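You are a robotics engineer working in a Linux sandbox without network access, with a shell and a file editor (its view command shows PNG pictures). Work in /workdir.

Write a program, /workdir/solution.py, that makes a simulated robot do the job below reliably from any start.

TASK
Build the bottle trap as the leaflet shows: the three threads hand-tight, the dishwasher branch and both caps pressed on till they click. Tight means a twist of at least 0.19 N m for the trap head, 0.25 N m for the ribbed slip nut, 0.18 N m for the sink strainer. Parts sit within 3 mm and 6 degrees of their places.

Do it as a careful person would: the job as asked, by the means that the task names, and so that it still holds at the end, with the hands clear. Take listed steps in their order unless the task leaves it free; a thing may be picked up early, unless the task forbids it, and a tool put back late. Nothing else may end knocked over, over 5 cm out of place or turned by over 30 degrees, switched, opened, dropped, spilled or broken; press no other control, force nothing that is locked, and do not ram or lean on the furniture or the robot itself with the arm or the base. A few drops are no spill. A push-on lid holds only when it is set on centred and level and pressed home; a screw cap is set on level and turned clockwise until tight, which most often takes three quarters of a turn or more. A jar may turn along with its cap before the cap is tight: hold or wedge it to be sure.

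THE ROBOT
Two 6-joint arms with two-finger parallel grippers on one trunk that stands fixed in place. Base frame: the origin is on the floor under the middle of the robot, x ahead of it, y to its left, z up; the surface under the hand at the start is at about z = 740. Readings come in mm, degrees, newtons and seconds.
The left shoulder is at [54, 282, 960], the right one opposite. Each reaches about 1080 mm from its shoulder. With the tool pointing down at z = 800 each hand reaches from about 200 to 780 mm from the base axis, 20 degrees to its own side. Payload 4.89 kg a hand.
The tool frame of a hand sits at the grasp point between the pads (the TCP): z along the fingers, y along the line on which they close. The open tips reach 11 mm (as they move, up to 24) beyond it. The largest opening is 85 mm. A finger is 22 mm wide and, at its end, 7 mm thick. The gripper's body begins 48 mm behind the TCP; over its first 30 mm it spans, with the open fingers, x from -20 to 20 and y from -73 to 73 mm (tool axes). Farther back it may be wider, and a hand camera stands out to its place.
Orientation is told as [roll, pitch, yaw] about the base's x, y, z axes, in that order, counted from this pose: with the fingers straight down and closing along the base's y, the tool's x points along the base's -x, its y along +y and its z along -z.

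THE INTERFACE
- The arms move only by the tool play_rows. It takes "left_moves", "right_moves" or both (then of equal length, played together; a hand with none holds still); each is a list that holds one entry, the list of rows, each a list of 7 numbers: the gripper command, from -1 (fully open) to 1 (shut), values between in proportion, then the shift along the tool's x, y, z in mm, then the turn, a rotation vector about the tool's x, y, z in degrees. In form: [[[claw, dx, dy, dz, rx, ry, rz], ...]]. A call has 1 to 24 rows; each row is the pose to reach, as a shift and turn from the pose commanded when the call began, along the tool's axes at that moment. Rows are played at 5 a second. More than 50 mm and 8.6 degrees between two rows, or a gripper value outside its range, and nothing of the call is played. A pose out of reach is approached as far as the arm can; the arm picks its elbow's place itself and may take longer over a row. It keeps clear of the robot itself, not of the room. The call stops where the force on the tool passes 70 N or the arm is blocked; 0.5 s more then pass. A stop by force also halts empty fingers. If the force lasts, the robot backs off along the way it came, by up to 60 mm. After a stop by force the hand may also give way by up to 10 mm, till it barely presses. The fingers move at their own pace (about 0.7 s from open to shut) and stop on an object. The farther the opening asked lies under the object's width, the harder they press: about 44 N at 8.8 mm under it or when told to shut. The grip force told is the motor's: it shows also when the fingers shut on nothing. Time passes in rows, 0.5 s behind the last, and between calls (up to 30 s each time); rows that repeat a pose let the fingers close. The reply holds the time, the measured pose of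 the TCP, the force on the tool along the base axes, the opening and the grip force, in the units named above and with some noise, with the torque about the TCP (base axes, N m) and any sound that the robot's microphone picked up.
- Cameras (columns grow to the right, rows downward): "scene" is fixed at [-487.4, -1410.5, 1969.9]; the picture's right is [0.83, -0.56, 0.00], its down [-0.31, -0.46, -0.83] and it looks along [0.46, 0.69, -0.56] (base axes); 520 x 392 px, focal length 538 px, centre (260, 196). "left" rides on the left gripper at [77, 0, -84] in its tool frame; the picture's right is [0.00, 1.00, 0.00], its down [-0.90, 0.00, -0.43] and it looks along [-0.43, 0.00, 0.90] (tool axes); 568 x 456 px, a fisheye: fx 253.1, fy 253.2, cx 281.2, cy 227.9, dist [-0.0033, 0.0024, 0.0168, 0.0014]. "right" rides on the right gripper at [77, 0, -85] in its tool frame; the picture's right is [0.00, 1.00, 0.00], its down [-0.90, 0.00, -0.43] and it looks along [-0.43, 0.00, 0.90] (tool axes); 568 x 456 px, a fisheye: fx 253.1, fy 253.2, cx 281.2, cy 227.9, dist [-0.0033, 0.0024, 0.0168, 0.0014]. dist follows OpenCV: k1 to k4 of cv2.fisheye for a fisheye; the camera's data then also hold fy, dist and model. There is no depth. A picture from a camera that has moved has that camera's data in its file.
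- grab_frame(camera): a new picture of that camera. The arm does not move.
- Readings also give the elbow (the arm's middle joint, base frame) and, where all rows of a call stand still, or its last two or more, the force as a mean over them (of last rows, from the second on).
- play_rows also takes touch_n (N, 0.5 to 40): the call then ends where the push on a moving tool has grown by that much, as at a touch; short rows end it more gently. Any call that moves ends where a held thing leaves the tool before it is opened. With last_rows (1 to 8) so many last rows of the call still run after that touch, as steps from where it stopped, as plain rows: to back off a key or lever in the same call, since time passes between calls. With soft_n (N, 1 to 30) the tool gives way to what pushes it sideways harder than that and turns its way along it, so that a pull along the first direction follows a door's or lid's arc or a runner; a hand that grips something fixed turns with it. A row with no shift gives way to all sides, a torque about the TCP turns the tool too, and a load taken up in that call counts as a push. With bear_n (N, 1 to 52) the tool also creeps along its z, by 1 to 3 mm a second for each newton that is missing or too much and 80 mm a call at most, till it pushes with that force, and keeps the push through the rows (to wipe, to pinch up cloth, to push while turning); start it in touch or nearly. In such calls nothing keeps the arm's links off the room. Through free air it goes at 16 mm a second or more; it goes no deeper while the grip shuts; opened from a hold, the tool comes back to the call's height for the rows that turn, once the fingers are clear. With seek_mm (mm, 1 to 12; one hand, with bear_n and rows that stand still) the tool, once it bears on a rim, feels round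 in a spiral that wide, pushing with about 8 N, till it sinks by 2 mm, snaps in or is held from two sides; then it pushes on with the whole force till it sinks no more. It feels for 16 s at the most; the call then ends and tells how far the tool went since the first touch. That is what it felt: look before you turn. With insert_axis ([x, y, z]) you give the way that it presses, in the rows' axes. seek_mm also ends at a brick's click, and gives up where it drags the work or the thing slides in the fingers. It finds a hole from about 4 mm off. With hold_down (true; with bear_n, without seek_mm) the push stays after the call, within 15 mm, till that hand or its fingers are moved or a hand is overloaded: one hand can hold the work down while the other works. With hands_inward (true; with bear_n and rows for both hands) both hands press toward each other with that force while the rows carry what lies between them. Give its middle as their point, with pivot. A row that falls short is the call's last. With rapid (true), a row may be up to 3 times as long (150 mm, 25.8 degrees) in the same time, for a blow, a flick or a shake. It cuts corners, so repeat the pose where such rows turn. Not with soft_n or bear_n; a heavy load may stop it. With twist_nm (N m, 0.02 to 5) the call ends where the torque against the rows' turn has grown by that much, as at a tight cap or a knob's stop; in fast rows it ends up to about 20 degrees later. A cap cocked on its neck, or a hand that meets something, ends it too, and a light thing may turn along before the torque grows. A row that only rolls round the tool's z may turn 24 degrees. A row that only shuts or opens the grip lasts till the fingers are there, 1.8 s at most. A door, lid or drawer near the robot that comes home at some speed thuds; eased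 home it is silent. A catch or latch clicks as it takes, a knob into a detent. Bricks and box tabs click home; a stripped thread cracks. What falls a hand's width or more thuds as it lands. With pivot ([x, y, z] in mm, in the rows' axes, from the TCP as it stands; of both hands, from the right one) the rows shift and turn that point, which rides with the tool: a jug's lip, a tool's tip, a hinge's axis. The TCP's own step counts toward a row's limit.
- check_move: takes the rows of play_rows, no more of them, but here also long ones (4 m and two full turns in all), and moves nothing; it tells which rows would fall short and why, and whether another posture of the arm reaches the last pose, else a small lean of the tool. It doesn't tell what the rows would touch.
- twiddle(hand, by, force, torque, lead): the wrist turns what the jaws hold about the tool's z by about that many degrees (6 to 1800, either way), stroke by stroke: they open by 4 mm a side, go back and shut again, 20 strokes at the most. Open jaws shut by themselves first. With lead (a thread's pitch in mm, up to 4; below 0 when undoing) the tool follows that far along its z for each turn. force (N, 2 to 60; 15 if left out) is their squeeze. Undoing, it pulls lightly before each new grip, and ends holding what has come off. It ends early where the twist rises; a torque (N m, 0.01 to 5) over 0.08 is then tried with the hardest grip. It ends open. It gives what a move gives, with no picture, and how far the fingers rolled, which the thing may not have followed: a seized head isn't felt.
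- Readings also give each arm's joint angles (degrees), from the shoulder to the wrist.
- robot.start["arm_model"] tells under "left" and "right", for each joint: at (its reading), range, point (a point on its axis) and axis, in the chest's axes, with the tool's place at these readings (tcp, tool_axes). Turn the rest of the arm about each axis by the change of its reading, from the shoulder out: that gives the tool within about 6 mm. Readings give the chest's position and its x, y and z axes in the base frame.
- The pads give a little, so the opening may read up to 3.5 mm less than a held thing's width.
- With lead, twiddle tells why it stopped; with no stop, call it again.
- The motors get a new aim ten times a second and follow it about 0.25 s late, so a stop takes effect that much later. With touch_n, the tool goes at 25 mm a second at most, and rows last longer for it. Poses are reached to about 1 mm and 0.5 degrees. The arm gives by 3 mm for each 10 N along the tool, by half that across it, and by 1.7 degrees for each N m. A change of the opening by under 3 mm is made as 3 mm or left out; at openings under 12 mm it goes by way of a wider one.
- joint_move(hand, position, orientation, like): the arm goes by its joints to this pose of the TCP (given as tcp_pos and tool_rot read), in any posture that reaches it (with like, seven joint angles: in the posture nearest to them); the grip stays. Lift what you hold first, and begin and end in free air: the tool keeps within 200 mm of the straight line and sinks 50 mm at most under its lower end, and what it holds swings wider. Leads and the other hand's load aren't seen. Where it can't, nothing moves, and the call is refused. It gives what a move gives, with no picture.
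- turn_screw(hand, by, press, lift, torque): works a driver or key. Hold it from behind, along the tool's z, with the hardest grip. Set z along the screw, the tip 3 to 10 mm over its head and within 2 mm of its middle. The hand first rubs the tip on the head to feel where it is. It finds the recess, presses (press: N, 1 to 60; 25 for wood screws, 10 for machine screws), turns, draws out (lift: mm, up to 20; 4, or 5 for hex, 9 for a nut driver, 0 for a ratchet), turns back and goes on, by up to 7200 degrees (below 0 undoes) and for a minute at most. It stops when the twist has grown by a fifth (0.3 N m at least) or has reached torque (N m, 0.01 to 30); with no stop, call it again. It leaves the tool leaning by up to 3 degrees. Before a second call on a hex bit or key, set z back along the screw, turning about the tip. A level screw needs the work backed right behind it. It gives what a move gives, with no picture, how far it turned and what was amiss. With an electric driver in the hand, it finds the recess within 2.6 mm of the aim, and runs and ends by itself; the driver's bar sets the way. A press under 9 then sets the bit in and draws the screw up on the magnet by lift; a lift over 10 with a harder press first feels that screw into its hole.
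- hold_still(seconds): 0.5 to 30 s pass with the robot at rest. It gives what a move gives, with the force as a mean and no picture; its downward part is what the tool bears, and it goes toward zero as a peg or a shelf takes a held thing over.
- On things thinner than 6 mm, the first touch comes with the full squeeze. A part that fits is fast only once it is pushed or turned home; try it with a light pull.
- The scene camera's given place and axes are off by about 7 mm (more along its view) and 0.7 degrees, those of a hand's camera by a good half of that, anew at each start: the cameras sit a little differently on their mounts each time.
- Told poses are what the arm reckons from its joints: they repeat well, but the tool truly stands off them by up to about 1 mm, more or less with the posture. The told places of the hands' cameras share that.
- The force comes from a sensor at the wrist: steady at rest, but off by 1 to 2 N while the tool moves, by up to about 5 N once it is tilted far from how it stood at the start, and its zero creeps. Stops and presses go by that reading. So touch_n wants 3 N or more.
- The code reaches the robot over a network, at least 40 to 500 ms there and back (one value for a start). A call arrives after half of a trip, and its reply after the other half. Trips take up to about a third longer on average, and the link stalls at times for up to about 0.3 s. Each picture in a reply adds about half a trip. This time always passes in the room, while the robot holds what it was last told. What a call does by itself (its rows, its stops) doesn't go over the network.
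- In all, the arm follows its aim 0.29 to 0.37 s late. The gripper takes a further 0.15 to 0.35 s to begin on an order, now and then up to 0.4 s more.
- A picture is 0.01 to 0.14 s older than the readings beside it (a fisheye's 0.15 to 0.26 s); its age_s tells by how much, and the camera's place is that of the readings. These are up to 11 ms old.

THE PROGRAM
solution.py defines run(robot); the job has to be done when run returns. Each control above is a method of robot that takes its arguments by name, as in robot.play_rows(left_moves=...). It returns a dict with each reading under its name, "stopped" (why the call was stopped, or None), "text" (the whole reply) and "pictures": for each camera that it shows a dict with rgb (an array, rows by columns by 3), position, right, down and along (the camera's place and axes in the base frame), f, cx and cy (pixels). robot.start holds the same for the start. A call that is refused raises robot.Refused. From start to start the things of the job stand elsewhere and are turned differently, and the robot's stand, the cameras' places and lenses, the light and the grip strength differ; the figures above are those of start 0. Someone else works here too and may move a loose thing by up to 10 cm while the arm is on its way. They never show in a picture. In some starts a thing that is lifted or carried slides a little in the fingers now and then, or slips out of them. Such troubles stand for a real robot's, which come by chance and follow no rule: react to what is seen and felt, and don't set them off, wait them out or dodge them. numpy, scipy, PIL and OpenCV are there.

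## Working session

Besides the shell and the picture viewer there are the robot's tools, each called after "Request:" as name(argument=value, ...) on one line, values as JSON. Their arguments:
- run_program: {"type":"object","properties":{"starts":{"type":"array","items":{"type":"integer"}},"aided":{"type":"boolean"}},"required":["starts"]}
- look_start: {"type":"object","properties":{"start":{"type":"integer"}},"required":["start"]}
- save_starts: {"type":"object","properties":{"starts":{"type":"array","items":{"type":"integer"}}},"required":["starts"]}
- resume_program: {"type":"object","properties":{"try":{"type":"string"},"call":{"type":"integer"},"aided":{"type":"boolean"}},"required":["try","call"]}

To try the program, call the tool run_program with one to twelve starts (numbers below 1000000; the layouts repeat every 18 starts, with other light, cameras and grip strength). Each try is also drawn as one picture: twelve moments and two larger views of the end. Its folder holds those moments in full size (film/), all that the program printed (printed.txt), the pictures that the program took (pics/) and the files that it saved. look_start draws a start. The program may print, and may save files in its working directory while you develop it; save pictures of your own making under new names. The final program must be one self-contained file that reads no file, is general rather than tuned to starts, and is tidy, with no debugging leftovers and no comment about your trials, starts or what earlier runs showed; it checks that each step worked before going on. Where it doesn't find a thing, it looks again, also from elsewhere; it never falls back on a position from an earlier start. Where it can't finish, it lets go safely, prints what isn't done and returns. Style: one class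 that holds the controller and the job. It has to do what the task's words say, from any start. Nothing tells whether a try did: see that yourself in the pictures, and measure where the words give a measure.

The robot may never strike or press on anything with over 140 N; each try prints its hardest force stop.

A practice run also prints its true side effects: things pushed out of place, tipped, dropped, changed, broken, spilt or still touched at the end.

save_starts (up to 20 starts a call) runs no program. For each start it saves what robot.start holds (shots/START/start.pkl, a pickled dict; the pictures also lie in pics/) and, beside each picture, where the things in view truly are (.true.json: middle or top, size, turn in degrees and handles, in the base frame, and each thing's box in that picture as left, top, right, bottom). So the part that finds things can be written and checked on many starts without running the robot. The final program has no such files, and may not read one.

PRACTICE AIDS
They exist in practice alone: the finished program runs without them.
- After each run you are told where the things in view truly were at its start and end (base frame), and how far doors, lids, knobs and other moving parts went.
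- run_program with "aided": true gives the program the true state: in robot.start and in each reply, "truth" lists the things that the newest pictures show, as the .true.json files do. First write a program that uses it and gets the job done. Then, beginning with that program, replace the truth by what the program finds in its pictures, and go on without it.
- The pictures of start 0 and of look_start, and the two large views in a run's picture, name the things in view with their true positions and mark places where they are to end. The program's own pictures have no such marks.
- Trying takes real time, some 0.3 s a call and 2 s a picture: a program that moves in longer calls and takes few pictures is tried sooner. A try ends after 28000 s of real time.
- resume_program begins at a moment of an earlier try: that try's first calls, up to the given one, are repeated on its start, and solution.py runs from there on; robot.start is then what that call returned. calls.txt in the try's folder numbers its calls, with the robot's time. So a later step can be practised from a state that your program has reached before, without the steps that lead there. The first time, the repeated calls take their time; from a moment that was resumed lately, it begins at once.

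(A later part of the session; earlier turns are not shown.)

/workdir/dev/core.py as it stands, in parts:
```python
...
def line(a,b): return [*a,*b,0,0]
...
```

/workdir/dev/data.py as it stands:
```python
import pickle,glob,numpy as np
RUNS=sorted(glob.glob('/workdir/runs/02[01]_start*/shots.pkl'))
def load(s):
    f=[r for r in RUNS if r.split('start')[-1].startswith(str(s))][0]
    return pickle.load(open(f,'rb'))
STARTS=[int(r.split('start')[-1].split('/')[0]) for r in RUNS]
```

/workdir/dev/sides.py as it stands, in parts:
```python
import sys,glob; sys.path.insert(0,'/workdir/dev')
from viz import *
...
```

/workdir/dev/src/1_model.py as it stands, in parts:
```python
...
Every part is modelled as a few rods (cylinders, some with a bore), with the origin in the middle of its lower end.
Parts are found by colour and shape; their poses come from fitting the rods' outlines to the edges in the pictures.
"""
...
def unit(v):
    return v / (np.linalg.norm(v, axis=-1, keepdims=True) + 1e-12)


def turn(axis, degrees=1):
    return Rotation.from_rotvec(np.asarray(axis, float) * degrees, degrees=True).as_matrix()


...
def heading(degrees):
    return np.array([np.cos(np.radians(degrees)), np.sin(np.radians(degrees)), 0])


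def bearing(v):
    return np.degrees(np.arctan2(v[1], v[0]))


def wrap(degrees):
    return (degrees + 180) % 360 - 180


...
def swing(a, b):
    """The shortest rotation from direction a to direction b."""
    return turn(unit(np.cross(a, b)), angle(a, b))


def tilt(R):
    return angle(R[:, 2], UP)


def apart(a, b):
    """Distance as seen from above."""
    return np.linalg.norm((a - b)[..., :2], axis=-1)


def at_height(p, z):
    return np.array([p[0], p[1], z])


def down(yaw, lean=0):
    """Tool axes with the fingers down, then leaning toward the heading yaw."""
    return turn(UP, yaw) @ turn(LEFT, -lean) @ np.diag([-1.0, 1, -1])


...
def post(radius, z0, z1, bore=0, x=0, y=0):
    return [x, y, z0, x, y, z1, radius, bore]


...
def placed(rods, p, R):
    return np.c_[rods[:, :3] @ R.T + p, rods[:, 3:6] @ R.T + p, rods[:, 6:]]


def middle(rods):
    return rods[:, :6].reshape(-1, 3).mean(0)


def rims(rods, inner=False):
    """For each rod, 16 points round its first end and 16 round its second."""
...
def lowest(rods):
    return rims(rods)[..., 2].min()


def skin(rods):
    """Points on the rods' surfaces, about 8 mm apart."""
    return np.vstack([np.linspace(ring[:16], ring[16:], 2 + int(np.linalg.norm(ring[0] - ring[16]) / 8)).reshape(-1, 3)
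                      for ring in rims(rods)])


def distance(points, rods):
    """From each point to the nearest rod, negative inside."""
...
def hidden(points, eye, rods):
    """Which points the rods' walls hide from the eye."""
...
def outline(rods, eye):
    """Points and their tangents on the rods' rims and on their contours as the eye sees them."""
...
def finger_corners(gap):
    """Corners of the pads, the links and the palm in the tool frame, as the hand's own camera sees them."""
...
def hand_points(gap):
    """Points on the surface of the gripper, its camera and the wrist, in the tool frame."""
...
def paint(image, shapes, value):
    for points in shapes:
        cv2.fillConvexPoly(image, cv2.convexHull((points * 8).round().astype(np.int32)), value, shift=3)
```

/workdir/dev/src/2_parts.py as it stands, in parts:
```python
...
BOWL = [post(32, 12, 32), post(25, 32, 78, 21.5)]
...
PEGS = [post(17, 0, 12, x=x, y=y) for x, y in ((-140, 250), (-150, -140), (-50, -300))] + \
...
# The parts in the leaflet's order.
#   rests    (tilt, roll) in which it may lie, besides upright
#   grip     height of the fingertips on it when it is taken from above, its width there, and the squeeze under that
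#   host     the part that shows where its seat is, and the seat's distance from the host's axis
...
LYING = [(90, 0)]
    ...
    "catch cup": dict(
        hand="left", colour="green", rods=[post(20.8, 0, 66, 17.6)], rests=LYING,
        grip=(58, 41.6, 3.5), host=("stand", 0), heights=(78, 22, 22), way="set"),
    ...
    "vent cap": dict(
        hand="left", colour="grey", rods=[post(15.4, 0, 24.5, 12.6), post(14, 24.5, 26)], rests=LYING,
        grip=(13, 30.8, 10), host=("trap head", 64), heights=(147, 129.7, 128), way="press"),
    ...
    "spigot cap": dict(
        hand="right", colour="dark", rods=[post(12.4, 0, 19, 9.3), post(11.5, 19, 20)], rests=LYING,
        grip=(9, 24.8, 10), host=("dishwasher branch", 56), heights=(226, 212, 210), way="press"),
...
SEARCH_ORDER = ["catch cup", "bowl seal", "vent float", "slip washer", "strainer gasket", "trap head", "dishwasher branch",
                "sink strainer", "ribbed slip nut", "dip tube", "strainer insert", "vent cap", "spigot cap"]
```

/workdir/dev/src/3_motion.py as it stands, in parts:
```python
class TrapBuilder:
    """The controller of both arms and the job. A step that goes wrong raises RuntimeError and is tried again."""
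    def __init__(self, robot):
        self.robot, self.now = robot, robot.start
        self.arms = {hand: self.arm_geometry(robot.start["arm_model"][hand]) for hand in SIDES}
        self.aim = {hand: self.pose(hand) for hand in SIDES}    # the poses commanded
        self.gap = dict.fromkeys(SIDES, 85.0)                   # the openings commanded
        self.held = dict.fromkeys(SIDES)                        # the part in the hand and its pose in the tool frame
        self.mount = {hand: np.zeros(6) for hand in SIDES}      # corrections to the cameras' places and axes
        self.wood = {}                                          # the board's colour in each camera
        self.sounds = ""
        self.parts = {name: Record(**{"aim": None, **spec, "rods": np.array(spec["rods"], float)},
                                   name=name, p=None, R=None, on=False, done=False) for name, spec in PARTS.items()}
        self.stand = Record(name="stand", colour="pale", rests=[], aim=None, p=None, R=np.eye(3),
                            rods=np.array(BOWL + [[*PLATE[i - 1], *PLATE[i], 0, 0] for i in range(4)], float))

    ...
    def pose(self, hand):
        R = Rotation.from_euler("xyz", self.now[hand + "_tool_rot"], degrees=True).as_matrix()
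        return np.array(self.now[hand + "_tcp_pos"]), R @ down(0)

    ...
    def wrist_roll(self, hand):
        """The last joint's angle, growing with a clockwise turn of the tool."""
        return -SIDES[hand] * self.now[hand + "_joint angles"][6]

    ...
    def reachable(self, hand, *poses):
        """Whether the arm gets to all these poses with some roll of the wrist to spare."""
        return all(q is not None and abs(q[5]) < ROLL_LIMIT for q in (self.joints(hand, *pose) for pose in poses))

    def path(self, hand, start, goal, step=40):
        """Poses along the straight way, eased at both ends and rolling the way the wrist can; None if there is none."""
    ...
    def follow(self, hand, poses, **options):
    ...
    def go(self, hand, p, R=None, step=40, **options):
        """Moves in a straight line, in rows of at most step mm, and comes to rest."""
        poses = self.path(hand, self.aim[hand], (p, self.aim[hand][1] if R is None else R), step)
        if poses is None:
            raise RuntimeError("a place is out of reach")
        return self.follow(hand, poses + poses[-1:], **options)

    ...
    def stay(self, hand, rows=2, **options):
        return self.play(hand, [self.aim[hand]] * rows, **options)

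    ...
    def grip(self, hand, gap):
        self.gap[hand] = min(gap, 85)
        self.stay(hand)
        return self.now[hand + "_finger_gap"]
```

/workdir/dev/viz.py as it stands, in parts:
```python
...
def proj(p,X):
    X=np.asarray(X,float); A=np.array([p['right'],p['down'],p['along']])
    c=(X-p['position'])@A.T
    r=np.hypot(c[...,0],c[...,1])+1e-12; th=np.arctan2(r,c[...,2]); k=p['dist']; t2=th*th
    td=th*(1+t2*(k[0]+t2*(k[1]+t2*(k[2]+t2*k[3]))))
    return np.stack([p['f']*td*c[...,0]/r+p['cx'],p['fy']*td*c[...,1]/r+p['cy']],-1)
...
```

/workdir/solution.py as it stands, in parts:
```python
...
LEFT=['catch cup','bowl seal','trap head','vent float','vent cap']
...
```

View /tmp/a.png

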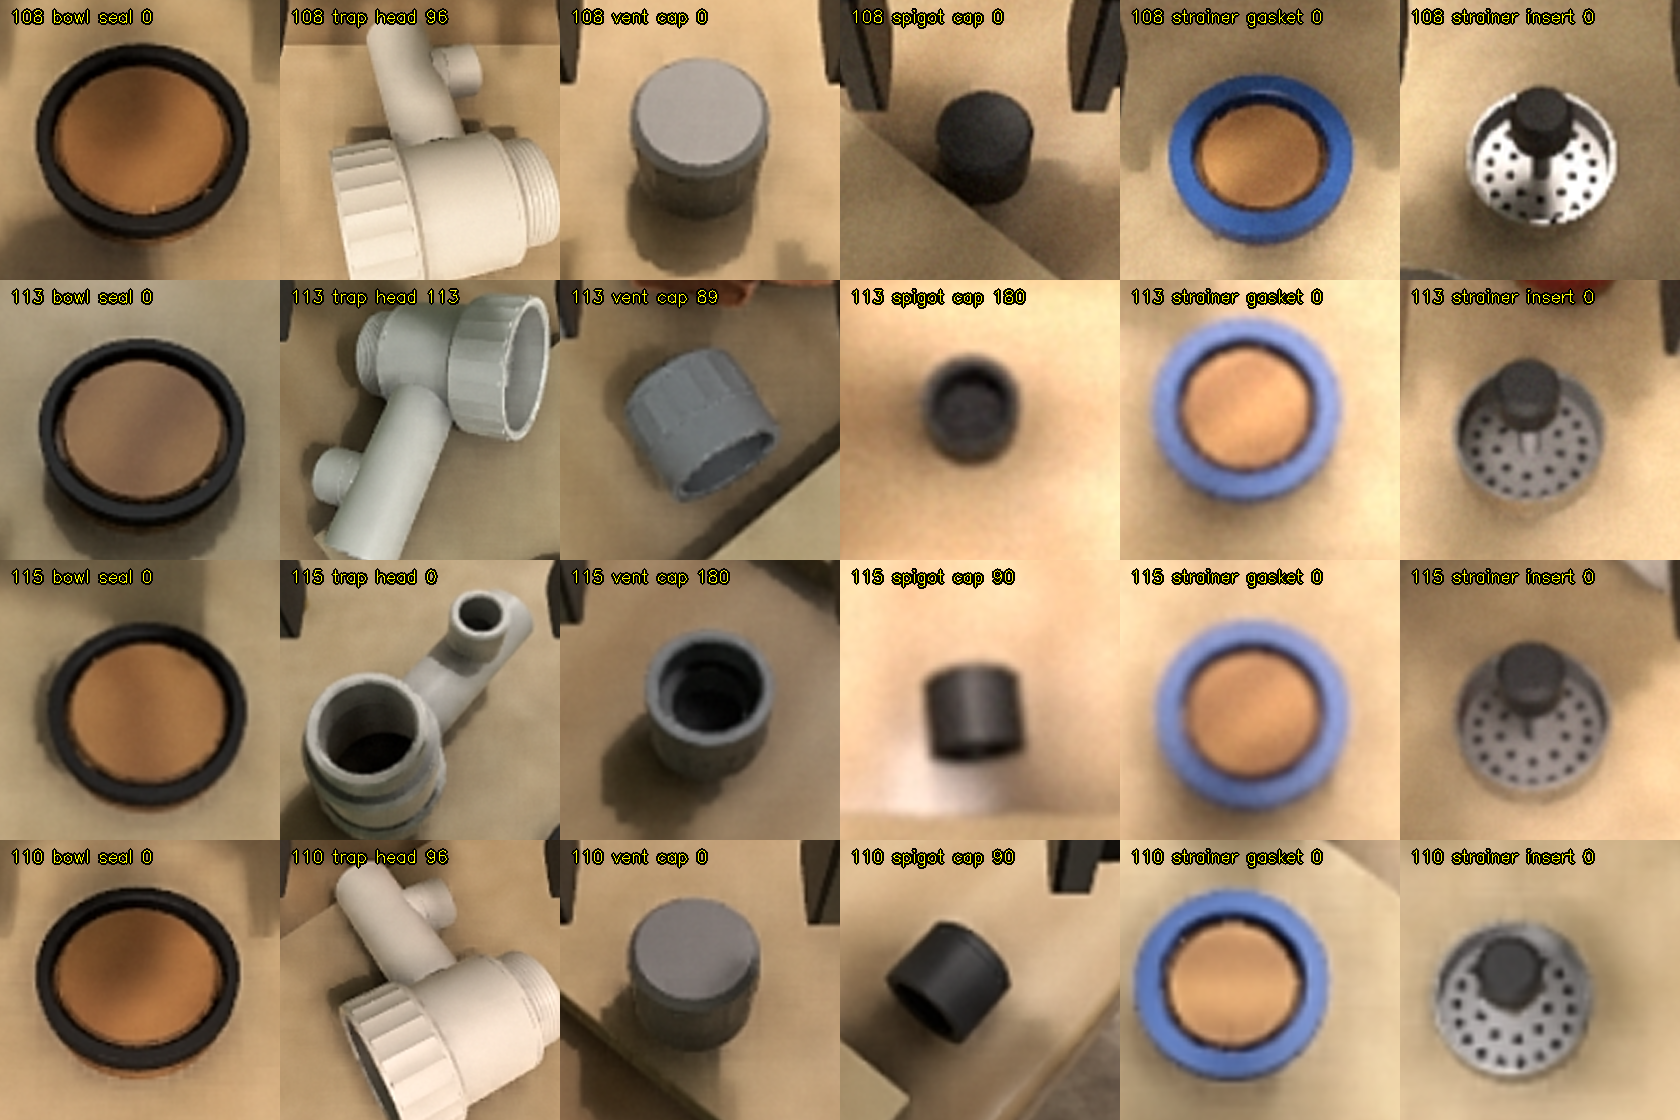

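```bash
cd /workdir/dev/src; cat > 4_vision.py <<'EOF'
    # ---------------------------------------------------------------- seeing

    def snap(self, hand):
        self.stay(hand)
        return self.view(hand, self.robot.grab_frame(camera=hand)["pictures"][hand])

    def view(self, hand, picture):
        """A picture made ready: which pixels show the room, its tones for finding edges and its hues for finding parts."""
        tcp, R = self.pose(hand)
        view = Record(hand=hand, tcp=tcp, R=R, position=np.array(picture["position"]), dist=list(picture["dist"]),
                      axes=np.array([picture["right"], picture["down"], picture["along"]]),
                      f=np.array([picture["f"], picture["fy"]]), centre=np.array([picture["cx"], picture["cy"]]))
        rgb = cv2.GaussianBlur(picture["rgb"].astype(np.float32), (0, 0), 0.6) + 8
        height, width = rgb.shape[:2]
        free = cv2.circle(np.zeros((height, width), np.uint8), (width // 2, height // 2), 280, 1, -1)
        paint(free, self.project(view, finger_corners(self.now[hand + "_finger_gap"]) @ R.T + tcp), 0)
        view.free = cv2.erode(free, np.ones((5, 5)), borderValue=0)
        view.wood = np.median(rgb[height // 8:height // 2, width // 4:-width // 4].reshape(-1, 3), 0)
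        rgb /= self.wood.get(hand, view.wood)
        view.tones = rgb @ np.array([[0.33, -1.2, 1.5], [0.34, -1.2, -1.5], [0.33, 2.4, 0]], np.float32)
        view.hues = np.log(rgb) @ np.array([[1 / 3, 1, -0.5], [1 / 3, -1, -0.5], [1 / 3, 0, 1]], np.float32)
        background = cv2.medianBlur(np.clip(view.hues[..., 2] * 400 + 128, 68, 140).astype(np.uint8), 61)
        view.hues[..., 2] -= background / np.float32(400) - 0.32
        return view

    def eye(self, view):
        return view.position + self.mount[view.hand][:3] @ view.axes

    def project(self, view, points):
        c = (points - self.eye(view)) @ (turn(self.mount[view.hand][3:]) @ view.axes).T
        r = np.hypot(c[..., 0], c[..., 1]) + 1e-9
        theta = np.minimum(np.arctan2(r, c[..., 2]), 1.4)
        theta = theta * np.polyval([*view.dist[::-1], 1], theta ** 2)
        return c[..., :2] * (theta / r)[..., None] * view.f + view.centre

    def sample(self, view, image, grid):
        return cv2.remap(image, self.project(view, grid).astype(np.float32), None, cv2.INTER_LINEAR)

    def visible(self, view, points, rods):
        pixel = np.clip(self.project(view, points).round().astype(int), 0, np.array(view.free.shape[::-1]) - 1)
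        return (view.free[pixel[:, 1], pixel[:, 0]] > 0) & ~hidden(points, self.eye(view), rods)

    def edges(self, view, rods, others, reach, shift):
        """Pairs points of the outline with edges within reach pixels, after a common shift of up to shift pixels."""
        points, tangents = outline(rods, self.eye(view))
        seen = self.visible(view, points, np.vstack([rods, *others]))
        if seen.sum() < 8:
            return None
        points, pixel = points[seen], self.project(view, points[seen])
        normal = unit(self.project(view, points + 0.1 * tangents[seen]) - pixel)[:, ::-1] * [1, -1]
        span = np.ceil(1.5 * shift + 2.5 * reach + 1)
        steps = np.arange(-span, span + 0.1, 0.5)
        lines = cv2.remap(view.tones, (pixel[:, None] + steps[:, None] * normal[:, None]).astype(np.float32), None,
                          cv2.INTER_CUBIC, borderMode=cv2.BORDER_REPLICATE)
        slope = np.linalg.norm(np.gradient(lines, 0.5, axis=1), axis=2)
        slope = slope / (slope + 0.08)
        rows = np.arange(len(points))
        shifts = normal @ np.mgrid[-shift:shift + 0.1, -shift:shift + 0.1].reshape(2, -1)
        ridge = slope - cv2.blur(slope, (13, 1))
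        expected = shifts[:, ridge[rows[:, None], np.round(2 * (shifts + span)).astype(int)].sum(0).argmax()]
        peak = (slope[:, 1:-1] >= slope[:, :-2]) & (slope[:, 1:-1] > slope[:, 2:])
        k = 1 + (slope[:, 1:-1] * peak * np.exp(-0.5 * ((steps[1:-1] - expected[:, None]) / reach) ** 2)).argmax(1)
        a, b, c = slope[rows, k - 1], slope[rows, k], slope[rows, k + 1]
        offset = steps[k] + np.clip(0.25 * (a - c) / (a - 2 * b + c - 1e-9), -0.25, 0.25)
        weight = np.clip((b - 0.15) / 0.4, 0, 1) * np.exp(-0.5 * ((offset - expected) / (1.5 * reach)) ** 2)
        return Record(view=view, points=points, normal=normal, target=(pixel * normal).sum(1) + offset, weight=weight,
                      support=weight * (abs(offset) < 1))

    def fit(self, part, p, R, views, spread, others=(), shift=4, mount=None):
        """Fits a part's outline to the pictures. spread tells how far its place (mm) and its turn (degrees) may be off,
        along the base's axes. With mount, that hand's camera is corrected too. support is the share of outline seen."""
        mid = middle(part.rods)
        centre, R0 = p + R @ mid, R
        x, scale = (np.r_[np.zeros(6), self.mount[mount]], np.r_[spread, 4, 4, 4, 0.5, 0.5, 0.5]) if mount else \
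            (np.zeros(6), np.array(spread))

        def misses(x):
            if mount:
                self.mount[mount] = x[6:]
            Q = turn(x[3:6]) @ R0
            e = np.concatenate([np.sqrt(m.weight) * ((self.project(m.view, m.local @ Q.T + centre + x[:3]) * m.normal).sum(1)
                                                     - m.target) for m in matches])
            return np.r_[e / (1 + (e / (0.7 * reach)) ** 2) ** 0.25, 1.5 * x / scale]

        for i, reach in enumerate((2, 2, 1.5, 1, 1) if mount else (2, 1.5, 1, 1)):
            matches = [m for m in (self.edges(v, placed(part.rods, p, R), others, reach, shift * (i == 0)) for v in views) if m]
            if not matches:
                return Record(p=p, R=R, support=0)
            for m in matches:
                m.local = (m.points - p) @ R - mid
            for _ in range(2):
                e = misses(x)
                slopes = np.array([(misses(x + 1e-3 * u) - e) / 1e-3 for u in np.eye(len(x))]).T
                x = x - np.linalg.lstsq(slopes, e, rcond=None)[0]
            misses(x)
            R = turn(x[3:6]) @ R0
            p = centre + x[:3] - R @ mid
        return Record(p=p, R=R, support=np.concatenate([m.support for m in matches]).mean())

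    def likeness(self, part, view):
        """How well each pixel has the part's colour, from -1 to 1."""
        low, high = np.array(COLOURS[part.colour]).T
        hues = view.hues.copy()
        if part.colour in ("dark", "black"):
            hues[..., 2] += 0.25 * np.clip(-hues[..., 0] - 0.6, 0, 0.8)
        return np.clip((np.minimum(hues - low, high - hues) / [0.2, 0.07, 0.06]).min(2), -1, 1).astype(np.float32)

    def evidence(self, part, view, others):
        """The likeness outside the known things, and a second layer that tells where that is."""
        likeness, seen = self.likeness(part, view), view.free.copy()
        for rods in others:
            paint(seen, self.project(view, rims(rods)), 0)
        for corners in (LEAFLET, OFF_TABLE, PLATE):
            corners = self.stand.p + np.array(corners) @ self.stand.R.T
            border = np.concatenate([np.linspace(a, b, 20) for a, b in zip(np.roll(corners, 1, 0), corners)])
            cv2.fillPoly(seen, [self.project(view, border).round().astype(np.int32)], 0)
        return np.dstack([np.where(seen, likeness, np.minimum(likeness, 0) * view.free), seen]).astype(np.float32)

    def match(self, part, views, centre, turns, reach):
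        """Slides the part's silhouette, at rest in each of these turns, over the evidence. Gives score, middle and turn."""
        mid = middle(part.rods)
        shapes = [placed(part.rods, -R @ mid, R) for R in turns]
        centre = at_height(centre, self.level(centre) - lowest(shapes[0]) + 8 * (not part.rests))
        standing_tall = shapes[0][0, 5] > 60
        top = np.array([0, 0, shapes[0][0, 5] - 15]) * standing_tall
        cell = np.clip(np.linalg.norm(rims(shapes[0]), axis=2).max() / 16, 1, 3) if not standing_tall else 2
        n, scores = int(reach / cell), 0
        for view, evidence in views:
            eye, plane = self.eye(view), centre + top

            def flat(rods, inner=False):
                points = rims(rods, inner) + centre
                points = eye + (points - eye) * (plane[2] - eye[2]) / np.minimum(points[..., 2:] - eye[2], -30)
                return (points - plane)[..., 1::-1] / cell

            m = int(max(abs(flat(rods)).max() for rods in shapes) + 4)
            steps = np.arange(-m - n, m + n + 1) * cell
            image = self.sample(view, evidence[..., 0], plane + np.dstack(np.broadcast_arrays(steps[:, None], steps, 0)))
            layers = []
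            for rods in shapes:
                body = np.zeros((2 * m + 1, 2 * m + 1), np.float32)
                paint(body, flat(rods) + m, 1)
                band = cv2.dilate(body, np.ones((5, 5))) - body
                if standing_tall:       # lower down it mirrors the board's colour
                    body[:] = 0
                    paint(body, flat(np.array([post(rods[0, 6], top[2] - 15, top[2] + 15)])) + m, 1)
                elif len(rods) == 1 and 1 < rods[0, 5] < 15:
                    paint(body, flat(rods, inner=True)[:, 16:] + m, 0)
                layers.append(cv2.matchTemplate(image, body / body.sum() - band / band.sum(), cv2.TM_CCORR) / 2)
            scores = scores + np.array(layers) / len(views)
        i, j, k = np.unravel_index(scores.argmax(), scores.shape)
        return scores.max(), centre + [(j - n) * cell, (k - n) * cell, 0], turns[i]

    def seeds(self, part, views, near):
        """Places on the table that show the part's colour, the likeliest first."""
        grid = self.stand.p + np.dstack(np.broadcast_arrays(np.arange(-230, 220, 4.0)[:, None], np.arange(-600, 540, 4.0), 0))
        heat = 0
        for z in (12, 35, 150)[:2 + (part.rods[0, 5] > 100)]:
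            total = sum(self.sample(view, evidence, grid + z * UP) * np.exp(-(apart(grid, view.position) / 300) ** 2)[..., None]
                        for view, evidence in views)
            heat = np.maximum(heat, cv2.GaussianBlur(np.maximum(total[..., 0] / (total[..., 1] + 0.3), 0), (0, 0),
                                                     min(part.rods[:, 6].max() / 8, 3)))
        peaks = (heat == maximum_filter(heat, 13)) & (heat > 0.08) & (near is None or apart(grid, near) < 150)
        return list(grid[peaks][np.argsort(-heat[peaks])[:12]]) + ([] if near is None else [near])

    def detect(self, part, views, others, near=None):
        """The poses in which the part may rest in these pictures, the best first. quality adds colour and outline."""
        views = [(view, self.evidence(part, view, others)) for view in views]
        mid, rough, found = middle(part.rods), [], []
        for seed in self.seeds(part, views, near):
            best = sorted(views, key=lambda v: apart(v[0].position, seed)
                          - 500 * self.sample(*v, seed[None, None] + 20 * UP)[0, 0, 1])[:3]
            for lean, roll in [(0, 0)] + part.rests:
                yaws = range(0, 180 if lean == 90 else 360, 20) if part.aim is not None or lean % 180 else [0]
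                turns = [turn(UP, yaw) @ turn(LEFT, lean) @ turn(UP, roll) for yaw in yaws]
                rough.append((*self.match(part, best, seed, turns, 15 + abs(part.rods[:, :6]).max() / 2.5), best, len(yaws) > 1))
        for _, centre, R, best, turning in sorted(rough, key=lambda r: -r[0])[:5]:
            for fan in (6, 2):
                score, centre, R = self.match(part, best, centre, [turn(UP, fan * k) @ R for k in range(-2 * turning, 2 * turning + 1)], 12)
            give = 8 if 1 < tilt(R) < 179 else 0.01
            pose = self.fit(part, centre - R @ mid, R, [view for view, _ in best], [9, 9, 3, give, give, 8], others, shift=3)
            pose.score, pose.quality = score, score + pose.support
            found.append(pose)
        return sorted(found, key=lambda pose: -pose.quality)

EOF
cat > /workdir/dev/build.sh <<'EOF'
cd /workdir/dev; cat src/[1-9]*.py > sol.py; python3 -m pyflakes sol.py 2>/dev/null; python3 -c "import ast;ast.parse(open('sol.py').read())"
EOF
cat > /workdir/dev/off.py <<'EOF'
"""offline harness"""
import sys; sys.path.insert(0,'/workdir/dev')
import pickle,time,cv2,numpy as np
from sol import *
from data import load,STARTS
from viz import sheet,label
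from scipy.spatial.transform import Rotation
def fresh(layout=0):
    return TrapBuilder(Record(start=pickle.load(open(f'/workdir/shots/{layout}/start.pkl','rb'))))
def mkview(c,p):
    h=p['hand']; c.now=dict(c.now); c.now[h+'_tcp_pos']=p['tcp']; c.now[h+'_tool_rot']=Rotation.from_matrix(p['R']@down(0)).as_euler('xyz',degrees=True); c.now[h+'_finger_gap']=p['gap']
    v=c.view(h,p); v.rgb=p['rgb']; v.tag=p.get('tag'); v.T=p.get('T'); return v
def centre(part,p,R):
    q=rims(part.rods).reshape(-1,3); return p+R@(q.max(0)+q.min(0))/2
def draw(c,v,items,half=70,n=300,at=None,others=()):
    rods=[placed(a.rods,p,R) for a,p,R in items]
    q=c.project(v,np.array(at if at is not None else middle(rods[0])))
    k=n/(2*half); M=np.array([[k,0,n/2-k*q[0]],[0,k,n/2-k*q[1]]])
    im=cv2.warpAffine(v.rgb[...,::-1],M,(n,n),flags=cv2.INTER_CUBIC).copy()
    for i,r in enumerate(rods):
        m=c.edges(v,r,list(others)+rods[:i]+rods[i+1:],1,0)
        if m:
            for q,w in zip(c.project(v,m.points),m.support):
                q=(q*k+M[:,2]); cv2.circle(im,(int(round(q[0])),int(round(q[1]))),1,(0,255,0) if w>.4 else (0,0,255),-1)
    return im
EOF
cat > 5_find.py <<'EOF'
    def level(self, points):
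        """The height of the board, or of the table beside it, under these points."""
        x, y, _ = ((points - self.stand.p) @ self.stand.R).T
        return np.where((abs(x - 55) < 255) & (abs(y) < 350), BOARD, TABLE)
EOF
cat > /tmp/d.py <<'EOF'
import sys; sys.path.insert(0,'/workdir/dev')
from off import *
F=pickle.load(open('/tmp/fix.pkl','rb')); ims=[]
for s in [int(a) for a in sys.argv[1:]] or STARTS:
  S=load(s); c=fresh(); c.mount=F[s]; t0=time.time()
  for h in('left','right'): c.wood[h]=mkview(c,[p for p in S if p['tag']=='calib' and p['hand']==h][0]).wood
  V=[mkview(c,p) for p in S if p['tag'] in('survey','calib')]; T=V[-1].T
  c.stand.p=np.array([*T['trap bowl stand']['centre'][:2],752.])
  known=[placed(c.stand.rods[:2],c.stand.p,np.eye(3))]; line=[]
  for n in SEARCH_ORDER:
    part=c.parts[n]; out=c.detect(part,V,known)
    for o in out: o.d=np.linalg.norm(centre(part,o.p,o.R)-T[n]['centre'])
    o=out[0]; bad=o.d>6 or abs(abs(tilt(o.R)-90)-abs(T[n]['tilt']-90))>8
    wrong=max([x.quality for x in out if x.d>25]+[0])
    line.append(f'{o.quality:.2f}/{wrong:.1f}')
    if bad: print('  ',s,n,'t',T[n]['tilt'],*[f"[{o.score:.2f} {o.support:.2f} d={o.d:.0f} t{tilt(o.R):.0f}]" for o in out[:3]])
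    if o.quality>1.05: known.append(placed(part.rods,o.p,o.R))
  print(s,*line,'t',round(time.time()-t0,1))
EOF
cd /workdir; sh dev/build.sh; export OMP_NUM_THREADS=1; (python3 /tmp/d.py 108 109 110 111 112 113 > /tmp/o1 2>&1 & python3 /tmp/d.py 114 115 116 117 119 121 > /tmp/o2 2>&1; wait); cat /tmp/o1 /tmp/o2; ls runs/021_start125
```

```text
   108 catch cup t 0 [0.55 0.70 d=77 t0] [0.37 0.22 d=75 t93]
108 1.25/1.2 1.46/0.5 1.69/1.1 1.61/0.7 1.60/0.0 1.60/0.9 1.41/0.9 1.45/1.1 1.51/1.1 1.55/0.7 1.39/1.0 1.31/0.9 1.41/0.6 t 19.1
   109 catch cup t 0 [0.52 0.55 d=60 t0] [0.36 0.21 d=49 t88]
109 1.07/1.1 1.25/0.6 1.51/0.9 1.62/0.7 1.55/0.0 1.41/0.8 1.55/0.8 1.61/1.0 1.42/0.9 1.54/0.6 1.48/0.9 1.40/0.9 1.53/0.8 t 17.4
110 1.70/0.0 1.37/0.5 1.62/1.1 1.65/0.7 1.57/0.0 1.61/0.0 1.53/0.8 1.47/0.8 1.36/0.9 1.47/0.7 1.37/1.0 1.43/0.7 1.30/1.2 t 18.5
111 1.70/0.0 1.19/0.4 1.45/1.0 1.66/0.7 1.53/0.0 1.55/0.0 1.45/0.8 1.55/1.1 1.50/0.9 1.14/0.7 1.38/0.9 1.23/0.9 1.55/0.9 t 19.7
112 1.72/0.0 1.31/0.6 1.61/1.1 1.59/0.7 1.39/0.0 1.46/0.0 1.31/0.8 1.55/1.0 1.55/0.9 1.34/0.7 1.32/0.9 1.36/0.7 1.37/0.5 t 18.6
113 1.66/0.0 1.40/0.6 1.46/1.1 1.56/0.7 1.58/0.0 1.56/0.0 1.37/0.8 1.33/1.1 1.63/1.0 1.40/0.7 1.27/1.2 1.17/0.7 1.40/0.7 t 19.4
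114 1.70/0.0 1.35/0.5 1.47/1.0 1.53/0.7 1.43/0.0 1.43/0.0 1.44/0.8 1.53/1.0 1.44/1.0 1.51/0.7 1.50/1.0 1.45/0.9 1.48/1.0 t 19.2
115 1.61/0.0 1.11/0.5 1.53/1.1 1.46/0.7 1.41/0.0 1.33/0.9 1.34/0.8 1.56/0.8 1.26/0.9 1.11/0.7 1.31/1.0 1.16/0.8 1.19/0.9 t 20.9
116 1.29/0.0 1.37/0.5 1.31/1.1 1.62/0.6 1.44/0.0 1.50/0.0 1.37/0.8 1.51/1.0 1.46/0.9 1.05/0.7 1.41/1.0 1.40/0.8 1.38/0.7 t 22.2
117 1.82/1.0 1.27/0.5 1.64/1.1 1.66/0.7 1.47/0.0 1.61/0.0 1.45/0.9 1.53/0.9 1.44/1.1 1.54/0.8 1.41/1.0 1.44/0.8 1.51/0.8 t 18.3
119 1.58/0.0 1.33/0.5 1.56/1.1 1.59/0.7 1.52/0.0 1.65/0.0 1.49/0.8 1.56/0.8 1.45/1.0 1.07/0.7 1.23/1.2 1.31/0.7 1.33/0.7 t 20.1
   121 spigot cap t 0 [0.16 0.85 d=656 t0] [0.18 0.83 d=656 t90] [0.17 0.52 d=666 t98]
121 1.74/0.0 1.33/0.5 1.62/1.1 1.62/0.7 1.51/0.0 1.49/0.9 1.42/0.8 1.48/1.0 1.59/0.9 1.21/0.7 1.21/1.0 1.43/0.4 1.01/1.0 t 15.6
calls.txt
film
film.png
log.txt
pics
printed.txt
solution.py
```

```bash
cd /workdir; cat > /tmp/m.py <<'EOF'
import sys; sys.path.insert(0,'/workdir/dev')
from off import *
F=pickle.load(open('/tmp/fix.pkl','rb')); ims=[]
for s in STARTS:
  S=load(s); c=fresh(); c.mount=F[s]
  for h in('left','right'): c.wood[h]=mkview(c,[p for p in S if p['tag']=='calib' and p['hand']==h][0]).wood
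  for n in('vent cap','spigot cap'):
    V=[mkview(c,p) for p in S if p['tag'].endswith(n)]; T=V[-1].T
    c.stand.p=np.array([*T['trap bowl stand']['centre'][:2],752.]); part=c.parts[n]
    out=c.detect(part,V,[],near=np.array(T[n]['centre'])); o=out[0]
    txt=f"{s} {n[:4]} T{T[n]['tilt']} "+' '.join(f"[{x.score:.2f} {x.support:.2f} t{tilt(x.R):.0f} d{np.linalg.norm(centre(part,x.p,x.R)-T[n]['centre']):.1f}]" for x in out[:2])
    H=part.rods[:,5].max(); r,b=part.rods[0,6:]
    for v in V:
      for z,sg in((0,-1),(H,1)):
        e=o.p+o.R[:,2]*z; cs=sg*o.R[:,2]@unit(c.eye(v)-e)
        if cs>.3:
          g=np.array([[rr*heading(w) for w in range(0,360,15)] for rr in np.linspace(2,b+.5,8)])@o.R.T+e
          L=c.sample(v,v.hues[...,0].copy(),g); A=np.c_[np.ones(L.size),g.reshape(-1,3)-e]; res=L.ravel()-A@np.linalg.lstsq(A,L.ravel(),rcond=None)[0]
          txt+=f" | cos{cs:.2f} sd {L.std():.3f} res {res.std():.3f}"
    print(txt)
EOF
OMP_NUM_THREADS=1 python3 /tmp/m.py; cat runs/021_start125/printed.txt | tail -3; ls runs/021_start125/pics | head -20
```

```text
108 vent T0 [0.72 0.66 t0 d0.6] [0.72 0.66 t0 d0.6] | cos0.97 sd 0.015 res 0.012 | cos0.86 sd 0.046 res 0.039
108 spig T0 [0.75 0.77 t0 d1.7] [0.75 0.77 t0 d1.7] | cos0.96 sd 0.167 res 0.035 | cos0.87 sd 0.192 res 0.050
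109 vent T0 [0.84 0.60 t0 d1.8] [0.83 0.60 t0 d1.9] | cos0.96 sd 0.030 res 0.030 | cos0.86 sd 0.086 res 0.068
109 spig T0 [0.73 0.90 t0 d1.2] [0.73 0.90 t0 d1.7] | cos0.98 sd 0.024 res 0.021 | cos0.96 sd 0.092 res 0.020
110 vent T0 [0.76 0.66 t0 d1.6] [0.76 0.65 t0 d1.6] | cos0.97 sd 0.022 res 0.016 | cos0.86 sd 0.076 res 0.068
110 spig T90 [0.80 0.82 t92 d1.4] [0.79 0.82 t92 d1.4]
111 vent T0 [0.81 0.66 t0 d1.5] [0.81 0.65 t0 d1.6] | cos0.97 sd 0.029 res 0.023 | cos0.86 sd 0.039 res 0.030
111 spig T0 [0.75 0.91 t0 d1.0] [0.75 0.91 t0 d1.1] | cos0.98 sd 0.045 res 0.023 | cos0.96 sd 0.032 res 0.024
112 vent T0 [0.83 0.70 t0 d1.8] [0.83 0.66 t0 d1.6] | cos0.97 sd 0.028 res 0.023 | cos0.88 sd 0.062 res 0.052
112 spig T0 [0.79 0.80 t0 d1.6] [0.79 0.79 t0 d1.7] | cos0.96 sd 0.158 res 0.034 | cos0.85 sd 0.114 res 0.038
113 vent T89 [0.79 0.75 t88 d1.1] [0.79 0.75 t88 d1.1]
113 spig T180 [0.79 0.83 t0 d0.9] [0.79 0.83 t0 d0.9] | cos0.98 sd 0.248 res 0.146 | cos0.96 sd 0.264 res 0.238
114 vent T0 [0.70 0.64 t0 d0.9] [0.70 0.62 t0 d0.8] | cos0.97 sd 0.018 res 0.013 | cos0.86 sd 0.067 res 0.058
114 spig T0 [0.74 0.71 t0 d1.5] [0.74 0.70 t0 d1.5] | cos0.97 sd 0.139 res 0.028 | cos0.87 sd 0.180 res 0.037
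115 vent T180 [0.71 0.55 t0 d2.9] [0.71 0.52 t0 d2.0] | cos0.97 sd 0.715 res 0.584 | cos0.89 sd 0.703 res 0.611
115 spig T90 [0.72 0.52 t0 d3.5] [0.72 0.50 t0 d4.1] | cos0.98 sd 0.193 res 0.189 | cos0.96 sd 0.231 res 0.220
116 vent T0 [0.79 0.70 t0 d1.0] [0.79 0.70 t0 d1.0] | cos0.97 sd 0.021 res 0.016 | cos0.87 sd 0.060 res 0.050
116 spig T90 [0.69 0.90 t89 d1.9] [0.70 0.57 t89 d4.4]
117 vent T0 [0.69 0.70 t0 d0.7] [0.70 0.68 t0 d0.7] | cos0.97 sd 0.023 res 0.021 | cos0.86 sd 0.042 res 0.035
117 spig T0 [0.74 0.79 t0 d1.2] [0.74 0.77 t0 d1.3] | cos0.96 sd 0.127 res 0.028 | cos0.87 sd 0.058 res 0.025
119 vent T90 [0.78 0.74 t90 d0.7] [0.77 0.73 t90 d0.7]
119 spig T0 [0.77 0.88 t0 d1.2] [0.76 0.88 t0 d1.3] | cos0.98 sd 0.096 res 0.025 | cos0.96 sd 0.060 res 0.025
121 vent T0 [0.70 0.63 t0 d1.1] [0.69 0.63 t0 d1.3] | cos0.96 sd 0.033 res 0.030 | cos0.86 sd 0.073 res 0.065
121 spig T0 [0.70 0.89 t0 d1.9] [0.70 0.89 t0 d1.9] | cos0.98 sd 0.066 res 0.028 | cos0.96 sd 0.077 res 0.025
    if poses is None: raise RuntimeError('no path %s %s'%(h,p))
                      ^^^^^^^^^^^^^^^^^^^^^^^^^^^^^^^^^^^^^^^^^
RuntimeError: no path right [np.float64(735.05), np.float64(149.8), 1000]
000_left.json
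000_left.png
000_right.json
000_right.png
000_scene.json
000_scene.png
005_left.json
005_left.png
008_left.json
008_left.png
012_left.json
012_left.png
017_left.json
017_left.png
024_left.json
024_left.png
031_left.json
031_left.png
035_left.json
035_left.png
```

```bash
cd /workdir/dev/src; python3 - <<'EOF'
s=open('4_vision.py').read()
old=s[s.index("                rough.append("):s.index("            for fan in (6, 2):")]
new='''                score, centre, R = self.match(part, best, seed, turns, 15 + abs(part.rods[:, :6]).max() / 2.5)
                if not any(apart(centre, r[1]) < 6 and r[2][2, 2] == R[2, 2] and np.trace(r[2].T @ R) > 2.7 for r in rough):
                    rough.append((score, centre, R, best, len(yaws) > 1))
        for _, centre, R, best, turning in sorted(rough, key=lambda r: -r[0])[:6]:
'''
s=s.replace(old,new); open('4_vision.py','w').write(s)
EOF
cat > 5_room.py <<'EOF'
    # ---------------------------------------------------------------- keeping clear

    def level(self, points):
        """The height of the board, or of the table beside it, under these points."""
        x, y, _ = ((points - self.stand.p) @ self.stand.R).T
        return np.where((abs(x - 55) < 255) & (abs(y) < 350), BOARD, TABLE)

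    def things(self, *but):
        """The rods of the stand's bowl and of each part whose place is known, but those named."""
        return [placed(np.array(BOWL, float), self.stand.p, self.stand.R)] + \
               [placed(part.rods, part.p, part.R) for part in self.parts.values() if part.p is not None and part.name not in but]

    def clearance(self, points, *but, floor=4):
        """From the nearest of these points to anything in the room but the parts named.
        The board and the table count as floor mm farther, since their heights are well known."""
        rods = np.vstack([*self.things(*but), placed(np.array(PEGS, float), self.stand.p, self.stand.R)])
        x, y, z = ((points - self.stand.p) @ self.stand.R).T
        leaflet = np.maximum.reduce([0.807 * (105 - x) + 0.59 * z, abs(y) - 213, z - 267])
        plate = np.maximum.reduce([abs(x) - 55, abs(y) - 70, z - 12])
        board = np.maximum.reduce([abs(x - 55) - 255, abs(y) - 350, z + floor])
        return min(distance(points, rods).min(), leaflet.min(), plate.min(), board.min(), z.min() + BOARD - TABLE + floor)

    def body(self, hand):
        """Points on the hand and on what it holds, in the tool frame."""
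        held, points = self.held[hand], hand_points(self.now[hand + "_finger_gap"])
        return np.vstack([points, skin(placed(held.part.rods, held.p, held.R))]) if held else points

    def route(self, hand, p, R):
        """A free way to a pose, as lists of poses: straight if it is near, else up, across and down. None if there is none."""
        body, start = self.body(hand), self.aim[hand]

        def clear(poses, margin):
            return all(self.clearance(body @ Q.T + q) > margin for q, Q in poses)

        direct = self.path(hand, start, (p, R))
        if direct and apart(p, start[0]) < 130 and clear(direct, 12):
            return [direct]
        for height, margin in ((935, 25), (850, 25), (850, 8)):
            for lift in range(0, 180, 15):
                a, b = ((at_height(q, max(q[2], height + lift - (body @ Q[2]).min())), Q) for q, Q in (start, (p, R)))
                legs = [self.path(hand, *ends) for ends in ((start, a), (a, b), (b, (p, R)))]
                if None in legs:
                    break
                if clear(self.path(hand, a, b, step=20), margin):
                    return legs
        return None

    def travel(self, hand, p, R):
        legs = self.route(hand, p, R)
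        if legs is None:
            raise RuntimeError("no free way to a place")
        self.follow(hand, sum(legs, []) + [(p, R)])

    def park(self, hand):
        self.travel(hand, np.array([430, 430 * SIDES[hand], 1080.0]), down(0))

    def outlook(self, hand, point, yaw, elevation, near):
        """A free pose from which the camera looks at a point along the heading yaw, from this high up and, if it can, near."""
        R = down(yaw, max(0, 55 - elevation))
        sight = heading(yaw) * np.cos(np.radians(elevation)) - UP * np.sin(np.radians(elevation))
        body = self.body(hand) @ R.T
        for reach in range(near, near + 150, 20):
            p = point - reach * sight - R @ CAMERA
            if self.reachable(hand, (p, R)) and min(self.clearance(body + p + z * UP) for z in (0, 40, 80)) > 14:
                return p, R
        return None

    def look_at(self, hand, point, elevation=60, near=160, count=2):
        """Pictures of a point from as different sides as can be had."""
        poses = {yaw: self.outlook(hand, point, yaw, elevation, near) for yaw in range(-180, 180, 30)}
        poses, used, views = {yaw: pose for yaw, pose in poses.items() if pose}, [], []
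        while poses and len(views) < count:
            present = bearing(-self.aim[hand][1][:, 0])
            yaw = min(poses, key=lambda y: poses[y][0][2] + 0.2 * abs(wrap(y - present))
                      + sum(max(0, 120 - abs(wrap(y - other))) for other in used))
            pose = poses.pop(yaw)
            if self.route(hand, *pose):
                self.travel(hand, *pose)
                used.append(yaw)
                views.append(self.snap(hand))
        if not views:
            raise RuntimeError("no place to look from")
        return views

EOF
cat > 6_find.py <<'EOF'
    # ---------------------------------------------------------------- finding things

    def plate_places(self, view):
        """Where this picture shows something like the stand's grey plate with the blue collar, the likeliest first."""
        grid = np.dstack(np.broadcast_arrays(np.arange(380, 1000, 4.0)[:, None], np.arange(-400, 500, 4.0), BOARD + 12))
        grey, blue = (self.sample(view, self.likeness(Record(colour=c), view) * view.free, grid) for c in ("pale", "blue"))
        body = np.pad(np.ones((27, 35), np.float32), 4)
        score = cv2.filter2D(np.maximum(grey, blue), -1, body / body.sum() - (1 - body) / (1 - body).sum())
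        score += 0.3 * cv2.dilate(blue, np.ones((15, 15)))
        peaks = (score == maximum_filter(score, 25)) & (score > 0.6)
        return [at_height(p, BOARD) for p in grid[peaks][np.argsort(-score[peaks])[:2]]]

    def calibrate(self, hand, place):
        """Looks at the stand from five poses and fits the stand's pose together with the camera's place on the hand."""
        self.go(hand, at_height(place, 1010), down(0))
        self.shift(hand, -30 * UP)
        views = []
        for roll in (-120, 120, 0):
            self.roll(hand, roll - self.wrist_roll(hand), 20)
            views.append(self.snap(hand))
        self.wood[hand] = np.median([view.wood for view in views], 0)
        views += self.sweep(hand, place, (110,))
        self.mount[hand] = np.zeros(6)
        for shift in (14, 4):
            pose = self.fit(self.stand, place, np.eye(3), views, [9, 9, 0.3, 0.01, 0.01, 3], shift=shift, mount=hand)
            place = pose.p
        if pose.support < 0.4:
            return None
        self.stand.p, self.stand.R = pose.p, pose.R
        return views

    def sweep(self, hand, place, offsets, ahead=-5):
        """Pictures from above, this far to the hand's own side of the stand."""
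        views = []
        for offset in offsets:
            p = at_height(place + [ahead, SIDES[hand] * offset, 0], 1010)
            if self.stand.p is None:
                self.go(hand, p, down(0))
            elif self.route(hand, p, down(0)):
                self.travel(hand, p, down(0))
            views.append(self.snap(hand))
        return views

    def find_stand(self, hand):
        for x, y in ((620, 80), (680, -60), (560, 200), (520, -40)):
            self.go(hand, np.array([x, y, 1050.0]), down(0))
            for place in self.plate_places(self.snap(hand)):
                views = self.reachable(hand, (at_height(place, 1010), down(0))) and self.calibrate(hand, place)
                if views:
                    return views
        raise RuntimeError("the stand is not to be seen")

    def survey(self):
        """Finds the stand, corrects both cameras and notes where the parts lie."""
        views = []
        for hand in SIDES:
            self.go(hand, np.array([430, 430 * SIDES[hand], 1080.0]), down(0))
        for hand in ("right", "left"):
            views += self.find_stand(hand)[2:] + self.sweep(hand, self.stand.p, (270, 420))
            self.park(hand)
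        self.spot(views)

    def spot(self, views):
        """Looks in these pictures for every loose part whose place is not known."""
        for part in (self.parts[name] for name in SEARCH_ORDER):
            found = self.detect(part, views, self.things()) if part.p is None else []
            if found and found[0].quality > 0.95 and found[0].score > 0.25:
                part.p, part.R = found[0].p, found[0].R

    def search(self, part, attempt):
        """Surveys the table anew for a missing part, from other places at each attempt."""
        ahead, nudge = ((-40, 0), (20, 70), (-90, 35))[attempt % 3]
        self.spot(self.sweep(part.hand, self.stand.p, np.array([-230, -70, 90, 250, 410]) + nudge, ahead))

    def locate(self, part):
        """Measures a loose part's pose from close by. Looks for it again if it is not where it was."""
        for attempt in range(6):
            if part.p is None:
                self.search(part, attempt)
                continue
            centre = part.p + part.R @ middle(part.rods)
            views = self.look_at(part.hand, centre, near=150 + int(0.4 * abs(part.rods[:, :6]).max()))
            self.review(views, centre, part.name)
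            found = self.detect(part, views, self.things(part.name), near=centre)
            if not found or found[0].quality < 0.95 or found[0].score < 0.25:
                part.p = None
                continue
            part.p, part.R = found[0].p, found[0].R
            if apart(part.p + part.R @ middle(part.rods), centre) < 25:
                self.settle(part, views)
                return views
        raise RuntimeError("it is not to be found")

    def review(self, views, centre, but):
        """Checks that the loose parts round a place are still where they were."""
        for part in self.parts.values():
            if part.p is None or part.on or part.name == but or apart(part.p, centre) > 220:
                continue
            others = self.things(part.name)
            if self.fit(part, part.p, part.R, views, [2, 2, 1, 2, 2, 2], others, shift=2).support < 0.35:
                found = self.detect(part, views, others, near=part.p)
                if found and found[0].quality > 1.2:
                    part.p, part.R = found[0].p, found[0].R

    def settle(self, part, views):
        """Refines a part's pose: whether it stands level or leans on something, and which way round it is."""
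        others, mid = self.things(part.name), middle(part.rods)
        centre = part.p + part.R @ mid
        best = self.fit(part, part.p, part.R, views, [5, 5, 3, 4, 4, 5], others, shift=2)
        best.support += 0.08
        for way in range(0, 360, 60):
            R = turn(heading(way), 22) @ part.R
            pose = self.fit(part, centre - R @ mid, R, views, [5, 5, 6, 12, 12, 12], others, shift=3)
            best = max(best, pose, key=lambda pose: pose.support)
        part.p, part.R = best.p, best.R
        if part.mouth and not self.faces_right_way(part, views):
            part.p, part.R = part.p + part.R[:, 2] * part.rods[:, 5].max(), part.R @ turn(AHEAD, 180)
        if tilt(part.R) < 6:
            ground = self.level(part.p) + 8 * (not part.rests and part.p[2] > BOARD + 4)
            R = swing(part.R[:, 2], UP) @ part.R
            p = part.p + part.R @ mid - R @ mid
            pose = self.fit(part, at_height(p, ground) if abs(p[2] - ground) < 4 else p, R, views,
                            [3, 3, 0.3, 0.01, 0.01, 3], others, shift=1)
            part.p, part.R = pose.p, pose.R

    def faces_right_way(self, part, views):
        """Whether the open end of a cup or cap is where its pose says. A closed end is evenly shaded."""
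        ends = [(part.p, -part.R[:, 2]), (part.p + part.R[:, 2] * part.rods[:, 5].max(), part.R[:, 2])]
        rough = []
        for end, normal in ends:
            pose = abs(normal[2]) < 0.5 and self.outlook(part.hand, end, bearing(-normal), 40, 150)
            if pose and self.route(part.hand, *pose):
                self.travel(part.hand, *pose)
                views.append(self.snap(part.hand))
            disc = np.array([[r * heading(w) for w in range(0, 360, 15)] for r in np.linspace(2, part.rods[0, 7] + 0.5, 8)])
            plane, spreads = np.c_[np.ones(disc.size // 3), disc.reshape(-1, 3)[:, :2]], []
            for view in views:
                if normal @ unit(self.eye(view) - end) > 0.6:
                    shade = self.sample(view, view.hues[..., 0].copy(), disc @ part.R.T + end).ravel()
                    spreads.append((shade - plane @ np.linalg.lstsq(plane, shade, rcond=None)[0]).std())
            rough.append(min(spreads, default=0.1))
        return (rough[0] > rough[1]) == (part.mouth == "down")

EOF
python3 - <<'EOF'
s=open('2_parts.py').read()
s=s.replace('rods=[post(20.8, 0, 66, 17.6)], rests=LYING,','rods=[post(20.8, 0, 66, 17.6)], rests=LYING, mouth="up",')
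s=s.replace('post(14, 24.5, 26)], rests=LYING,','post(14, 24.5, 26)], rests=LYING, mouth="down",')
s=s.replace('post(11.5, 19, 20)], rests=LYING,','post(11.5, 19, 20)], rests=LYING, mouth="down",')
s=s.replace("besides upright\n","besides upright;  mouth: its open end, if the other is closed\n")
open('2_parts.py','w').write(s)
s=open('3_motion.py').read()
s=s.replace('{"aim": None, **spec,','{"aim": None, "mouth": None, **spec,')
open('3_motion.py','w').write(s)
EOF
cd /workdir; sh dev/build.sh; cat > /tmp/p.py <<'EOF'
import sys,json; sys.path.insert(0,'/workdir/dev')
from off import *
for s in range(18):
    c=fresh(s); out=[]
    T=[t for h in('left','right','scene') for t in json.load(open(f'shots/{s}/pics/000_{h}.true.json'))['things'] if t['name']=='trap bowl stand'][0]
    for h in SIDES:
        out.append([round(apart(p,np.array(T['centre']))) for p in c.plate_places(c.view(h,c.now['pictures'][h]))])
    print(s,T['centre'],out)
for s in STARTS:
    c=fresh(); S=load(s)
    print(s,[[round(apart(q,np.array(p['T']['trap bowl stand']['centre']))) for q in c.plate_places(mkview(c,p))] for p in S if p['tag']=='survey'])
EOF
python3 /tmp/p.py
```

```text
0 [585.0, 150.0, 791.0] [[2, 352], [2, 216]]
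1 [635.0, 100.0, 791.0] [[1, 153], [44, 221]]
2 [635.0, -50.0, 791.0] [[7, 291], [6, 351]]
3 [635.0, 0.0, 791.0] [[4, 158], [8, 606]]
4 [585.0, -50.0, 791.0] [[5, 149], [8, 195]]
5 [585.0, 0.0, 791.0] [[1, 152], [12, 327]]
6 [685.0, 50.0, 791.0] [[4, 266], [11, 363]]
7 [685.0, -50.0, 791.0] [[2, 151], [10, 355]]
8 [635.0, 50.0, 791.0] [[8, 161], [4, 214]]
9 [785.0, 0.0, 791.0] [[4, 273], [5, 209]]
10 [735.0, 50.0, 791.0] [[7, 155], [19, 315]]
11 [685.0, 0.0, 791.0] [[7, 166], [6, 472]]
12 [685.0, 100.0, 791.0] [[6, 406], [4, 224]]
13 [685.0, -50.0, 791.0] [[10, 159], [5, 295]]
14 [635.0, 0.0, 791.0] [[5, 152], [5, 350]]
15 [585.0, 50.0, 791.0] [[5, 144], [4, 159]]
16 [635.0, 100.0, 791.0] [[5, 148], [12, 213]]
17 [735.0, 150.0, 791.0] [[7, 348], [7, 446]]
108 [[9, 159], [2, 157], [14, 150], [6, 149]]
109 [[6, 312], [6, 258], [1, 500], [4, 274]]
110 [[577, 5], [2, 159], [7, 327], [7, 155]]
111 [[570, 8], [5, 154], [10, 339], [9, 582]]
112 [[563, 11], [5, 145], [18, 158], [10, 568]]
113 [[5, 572], [1, 156], [5, 156], [3, 608]]
114 [[4, 156], [2, 157], [2, 155], [2, 157]]
115 [[27, 495], [5, 152], [2, 213], [5, 153]]
116 [[563, 306], [4, 155], [4, 223], [4, 155]]
117 [[64, 206], [9, 156], [8, 153], [4, 158]]
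119 [[5, 209], [1, 152], [5, 151], [6, 153]]
121 [[40, 492], [4, 157], [8, 210], [5, 153]]
```

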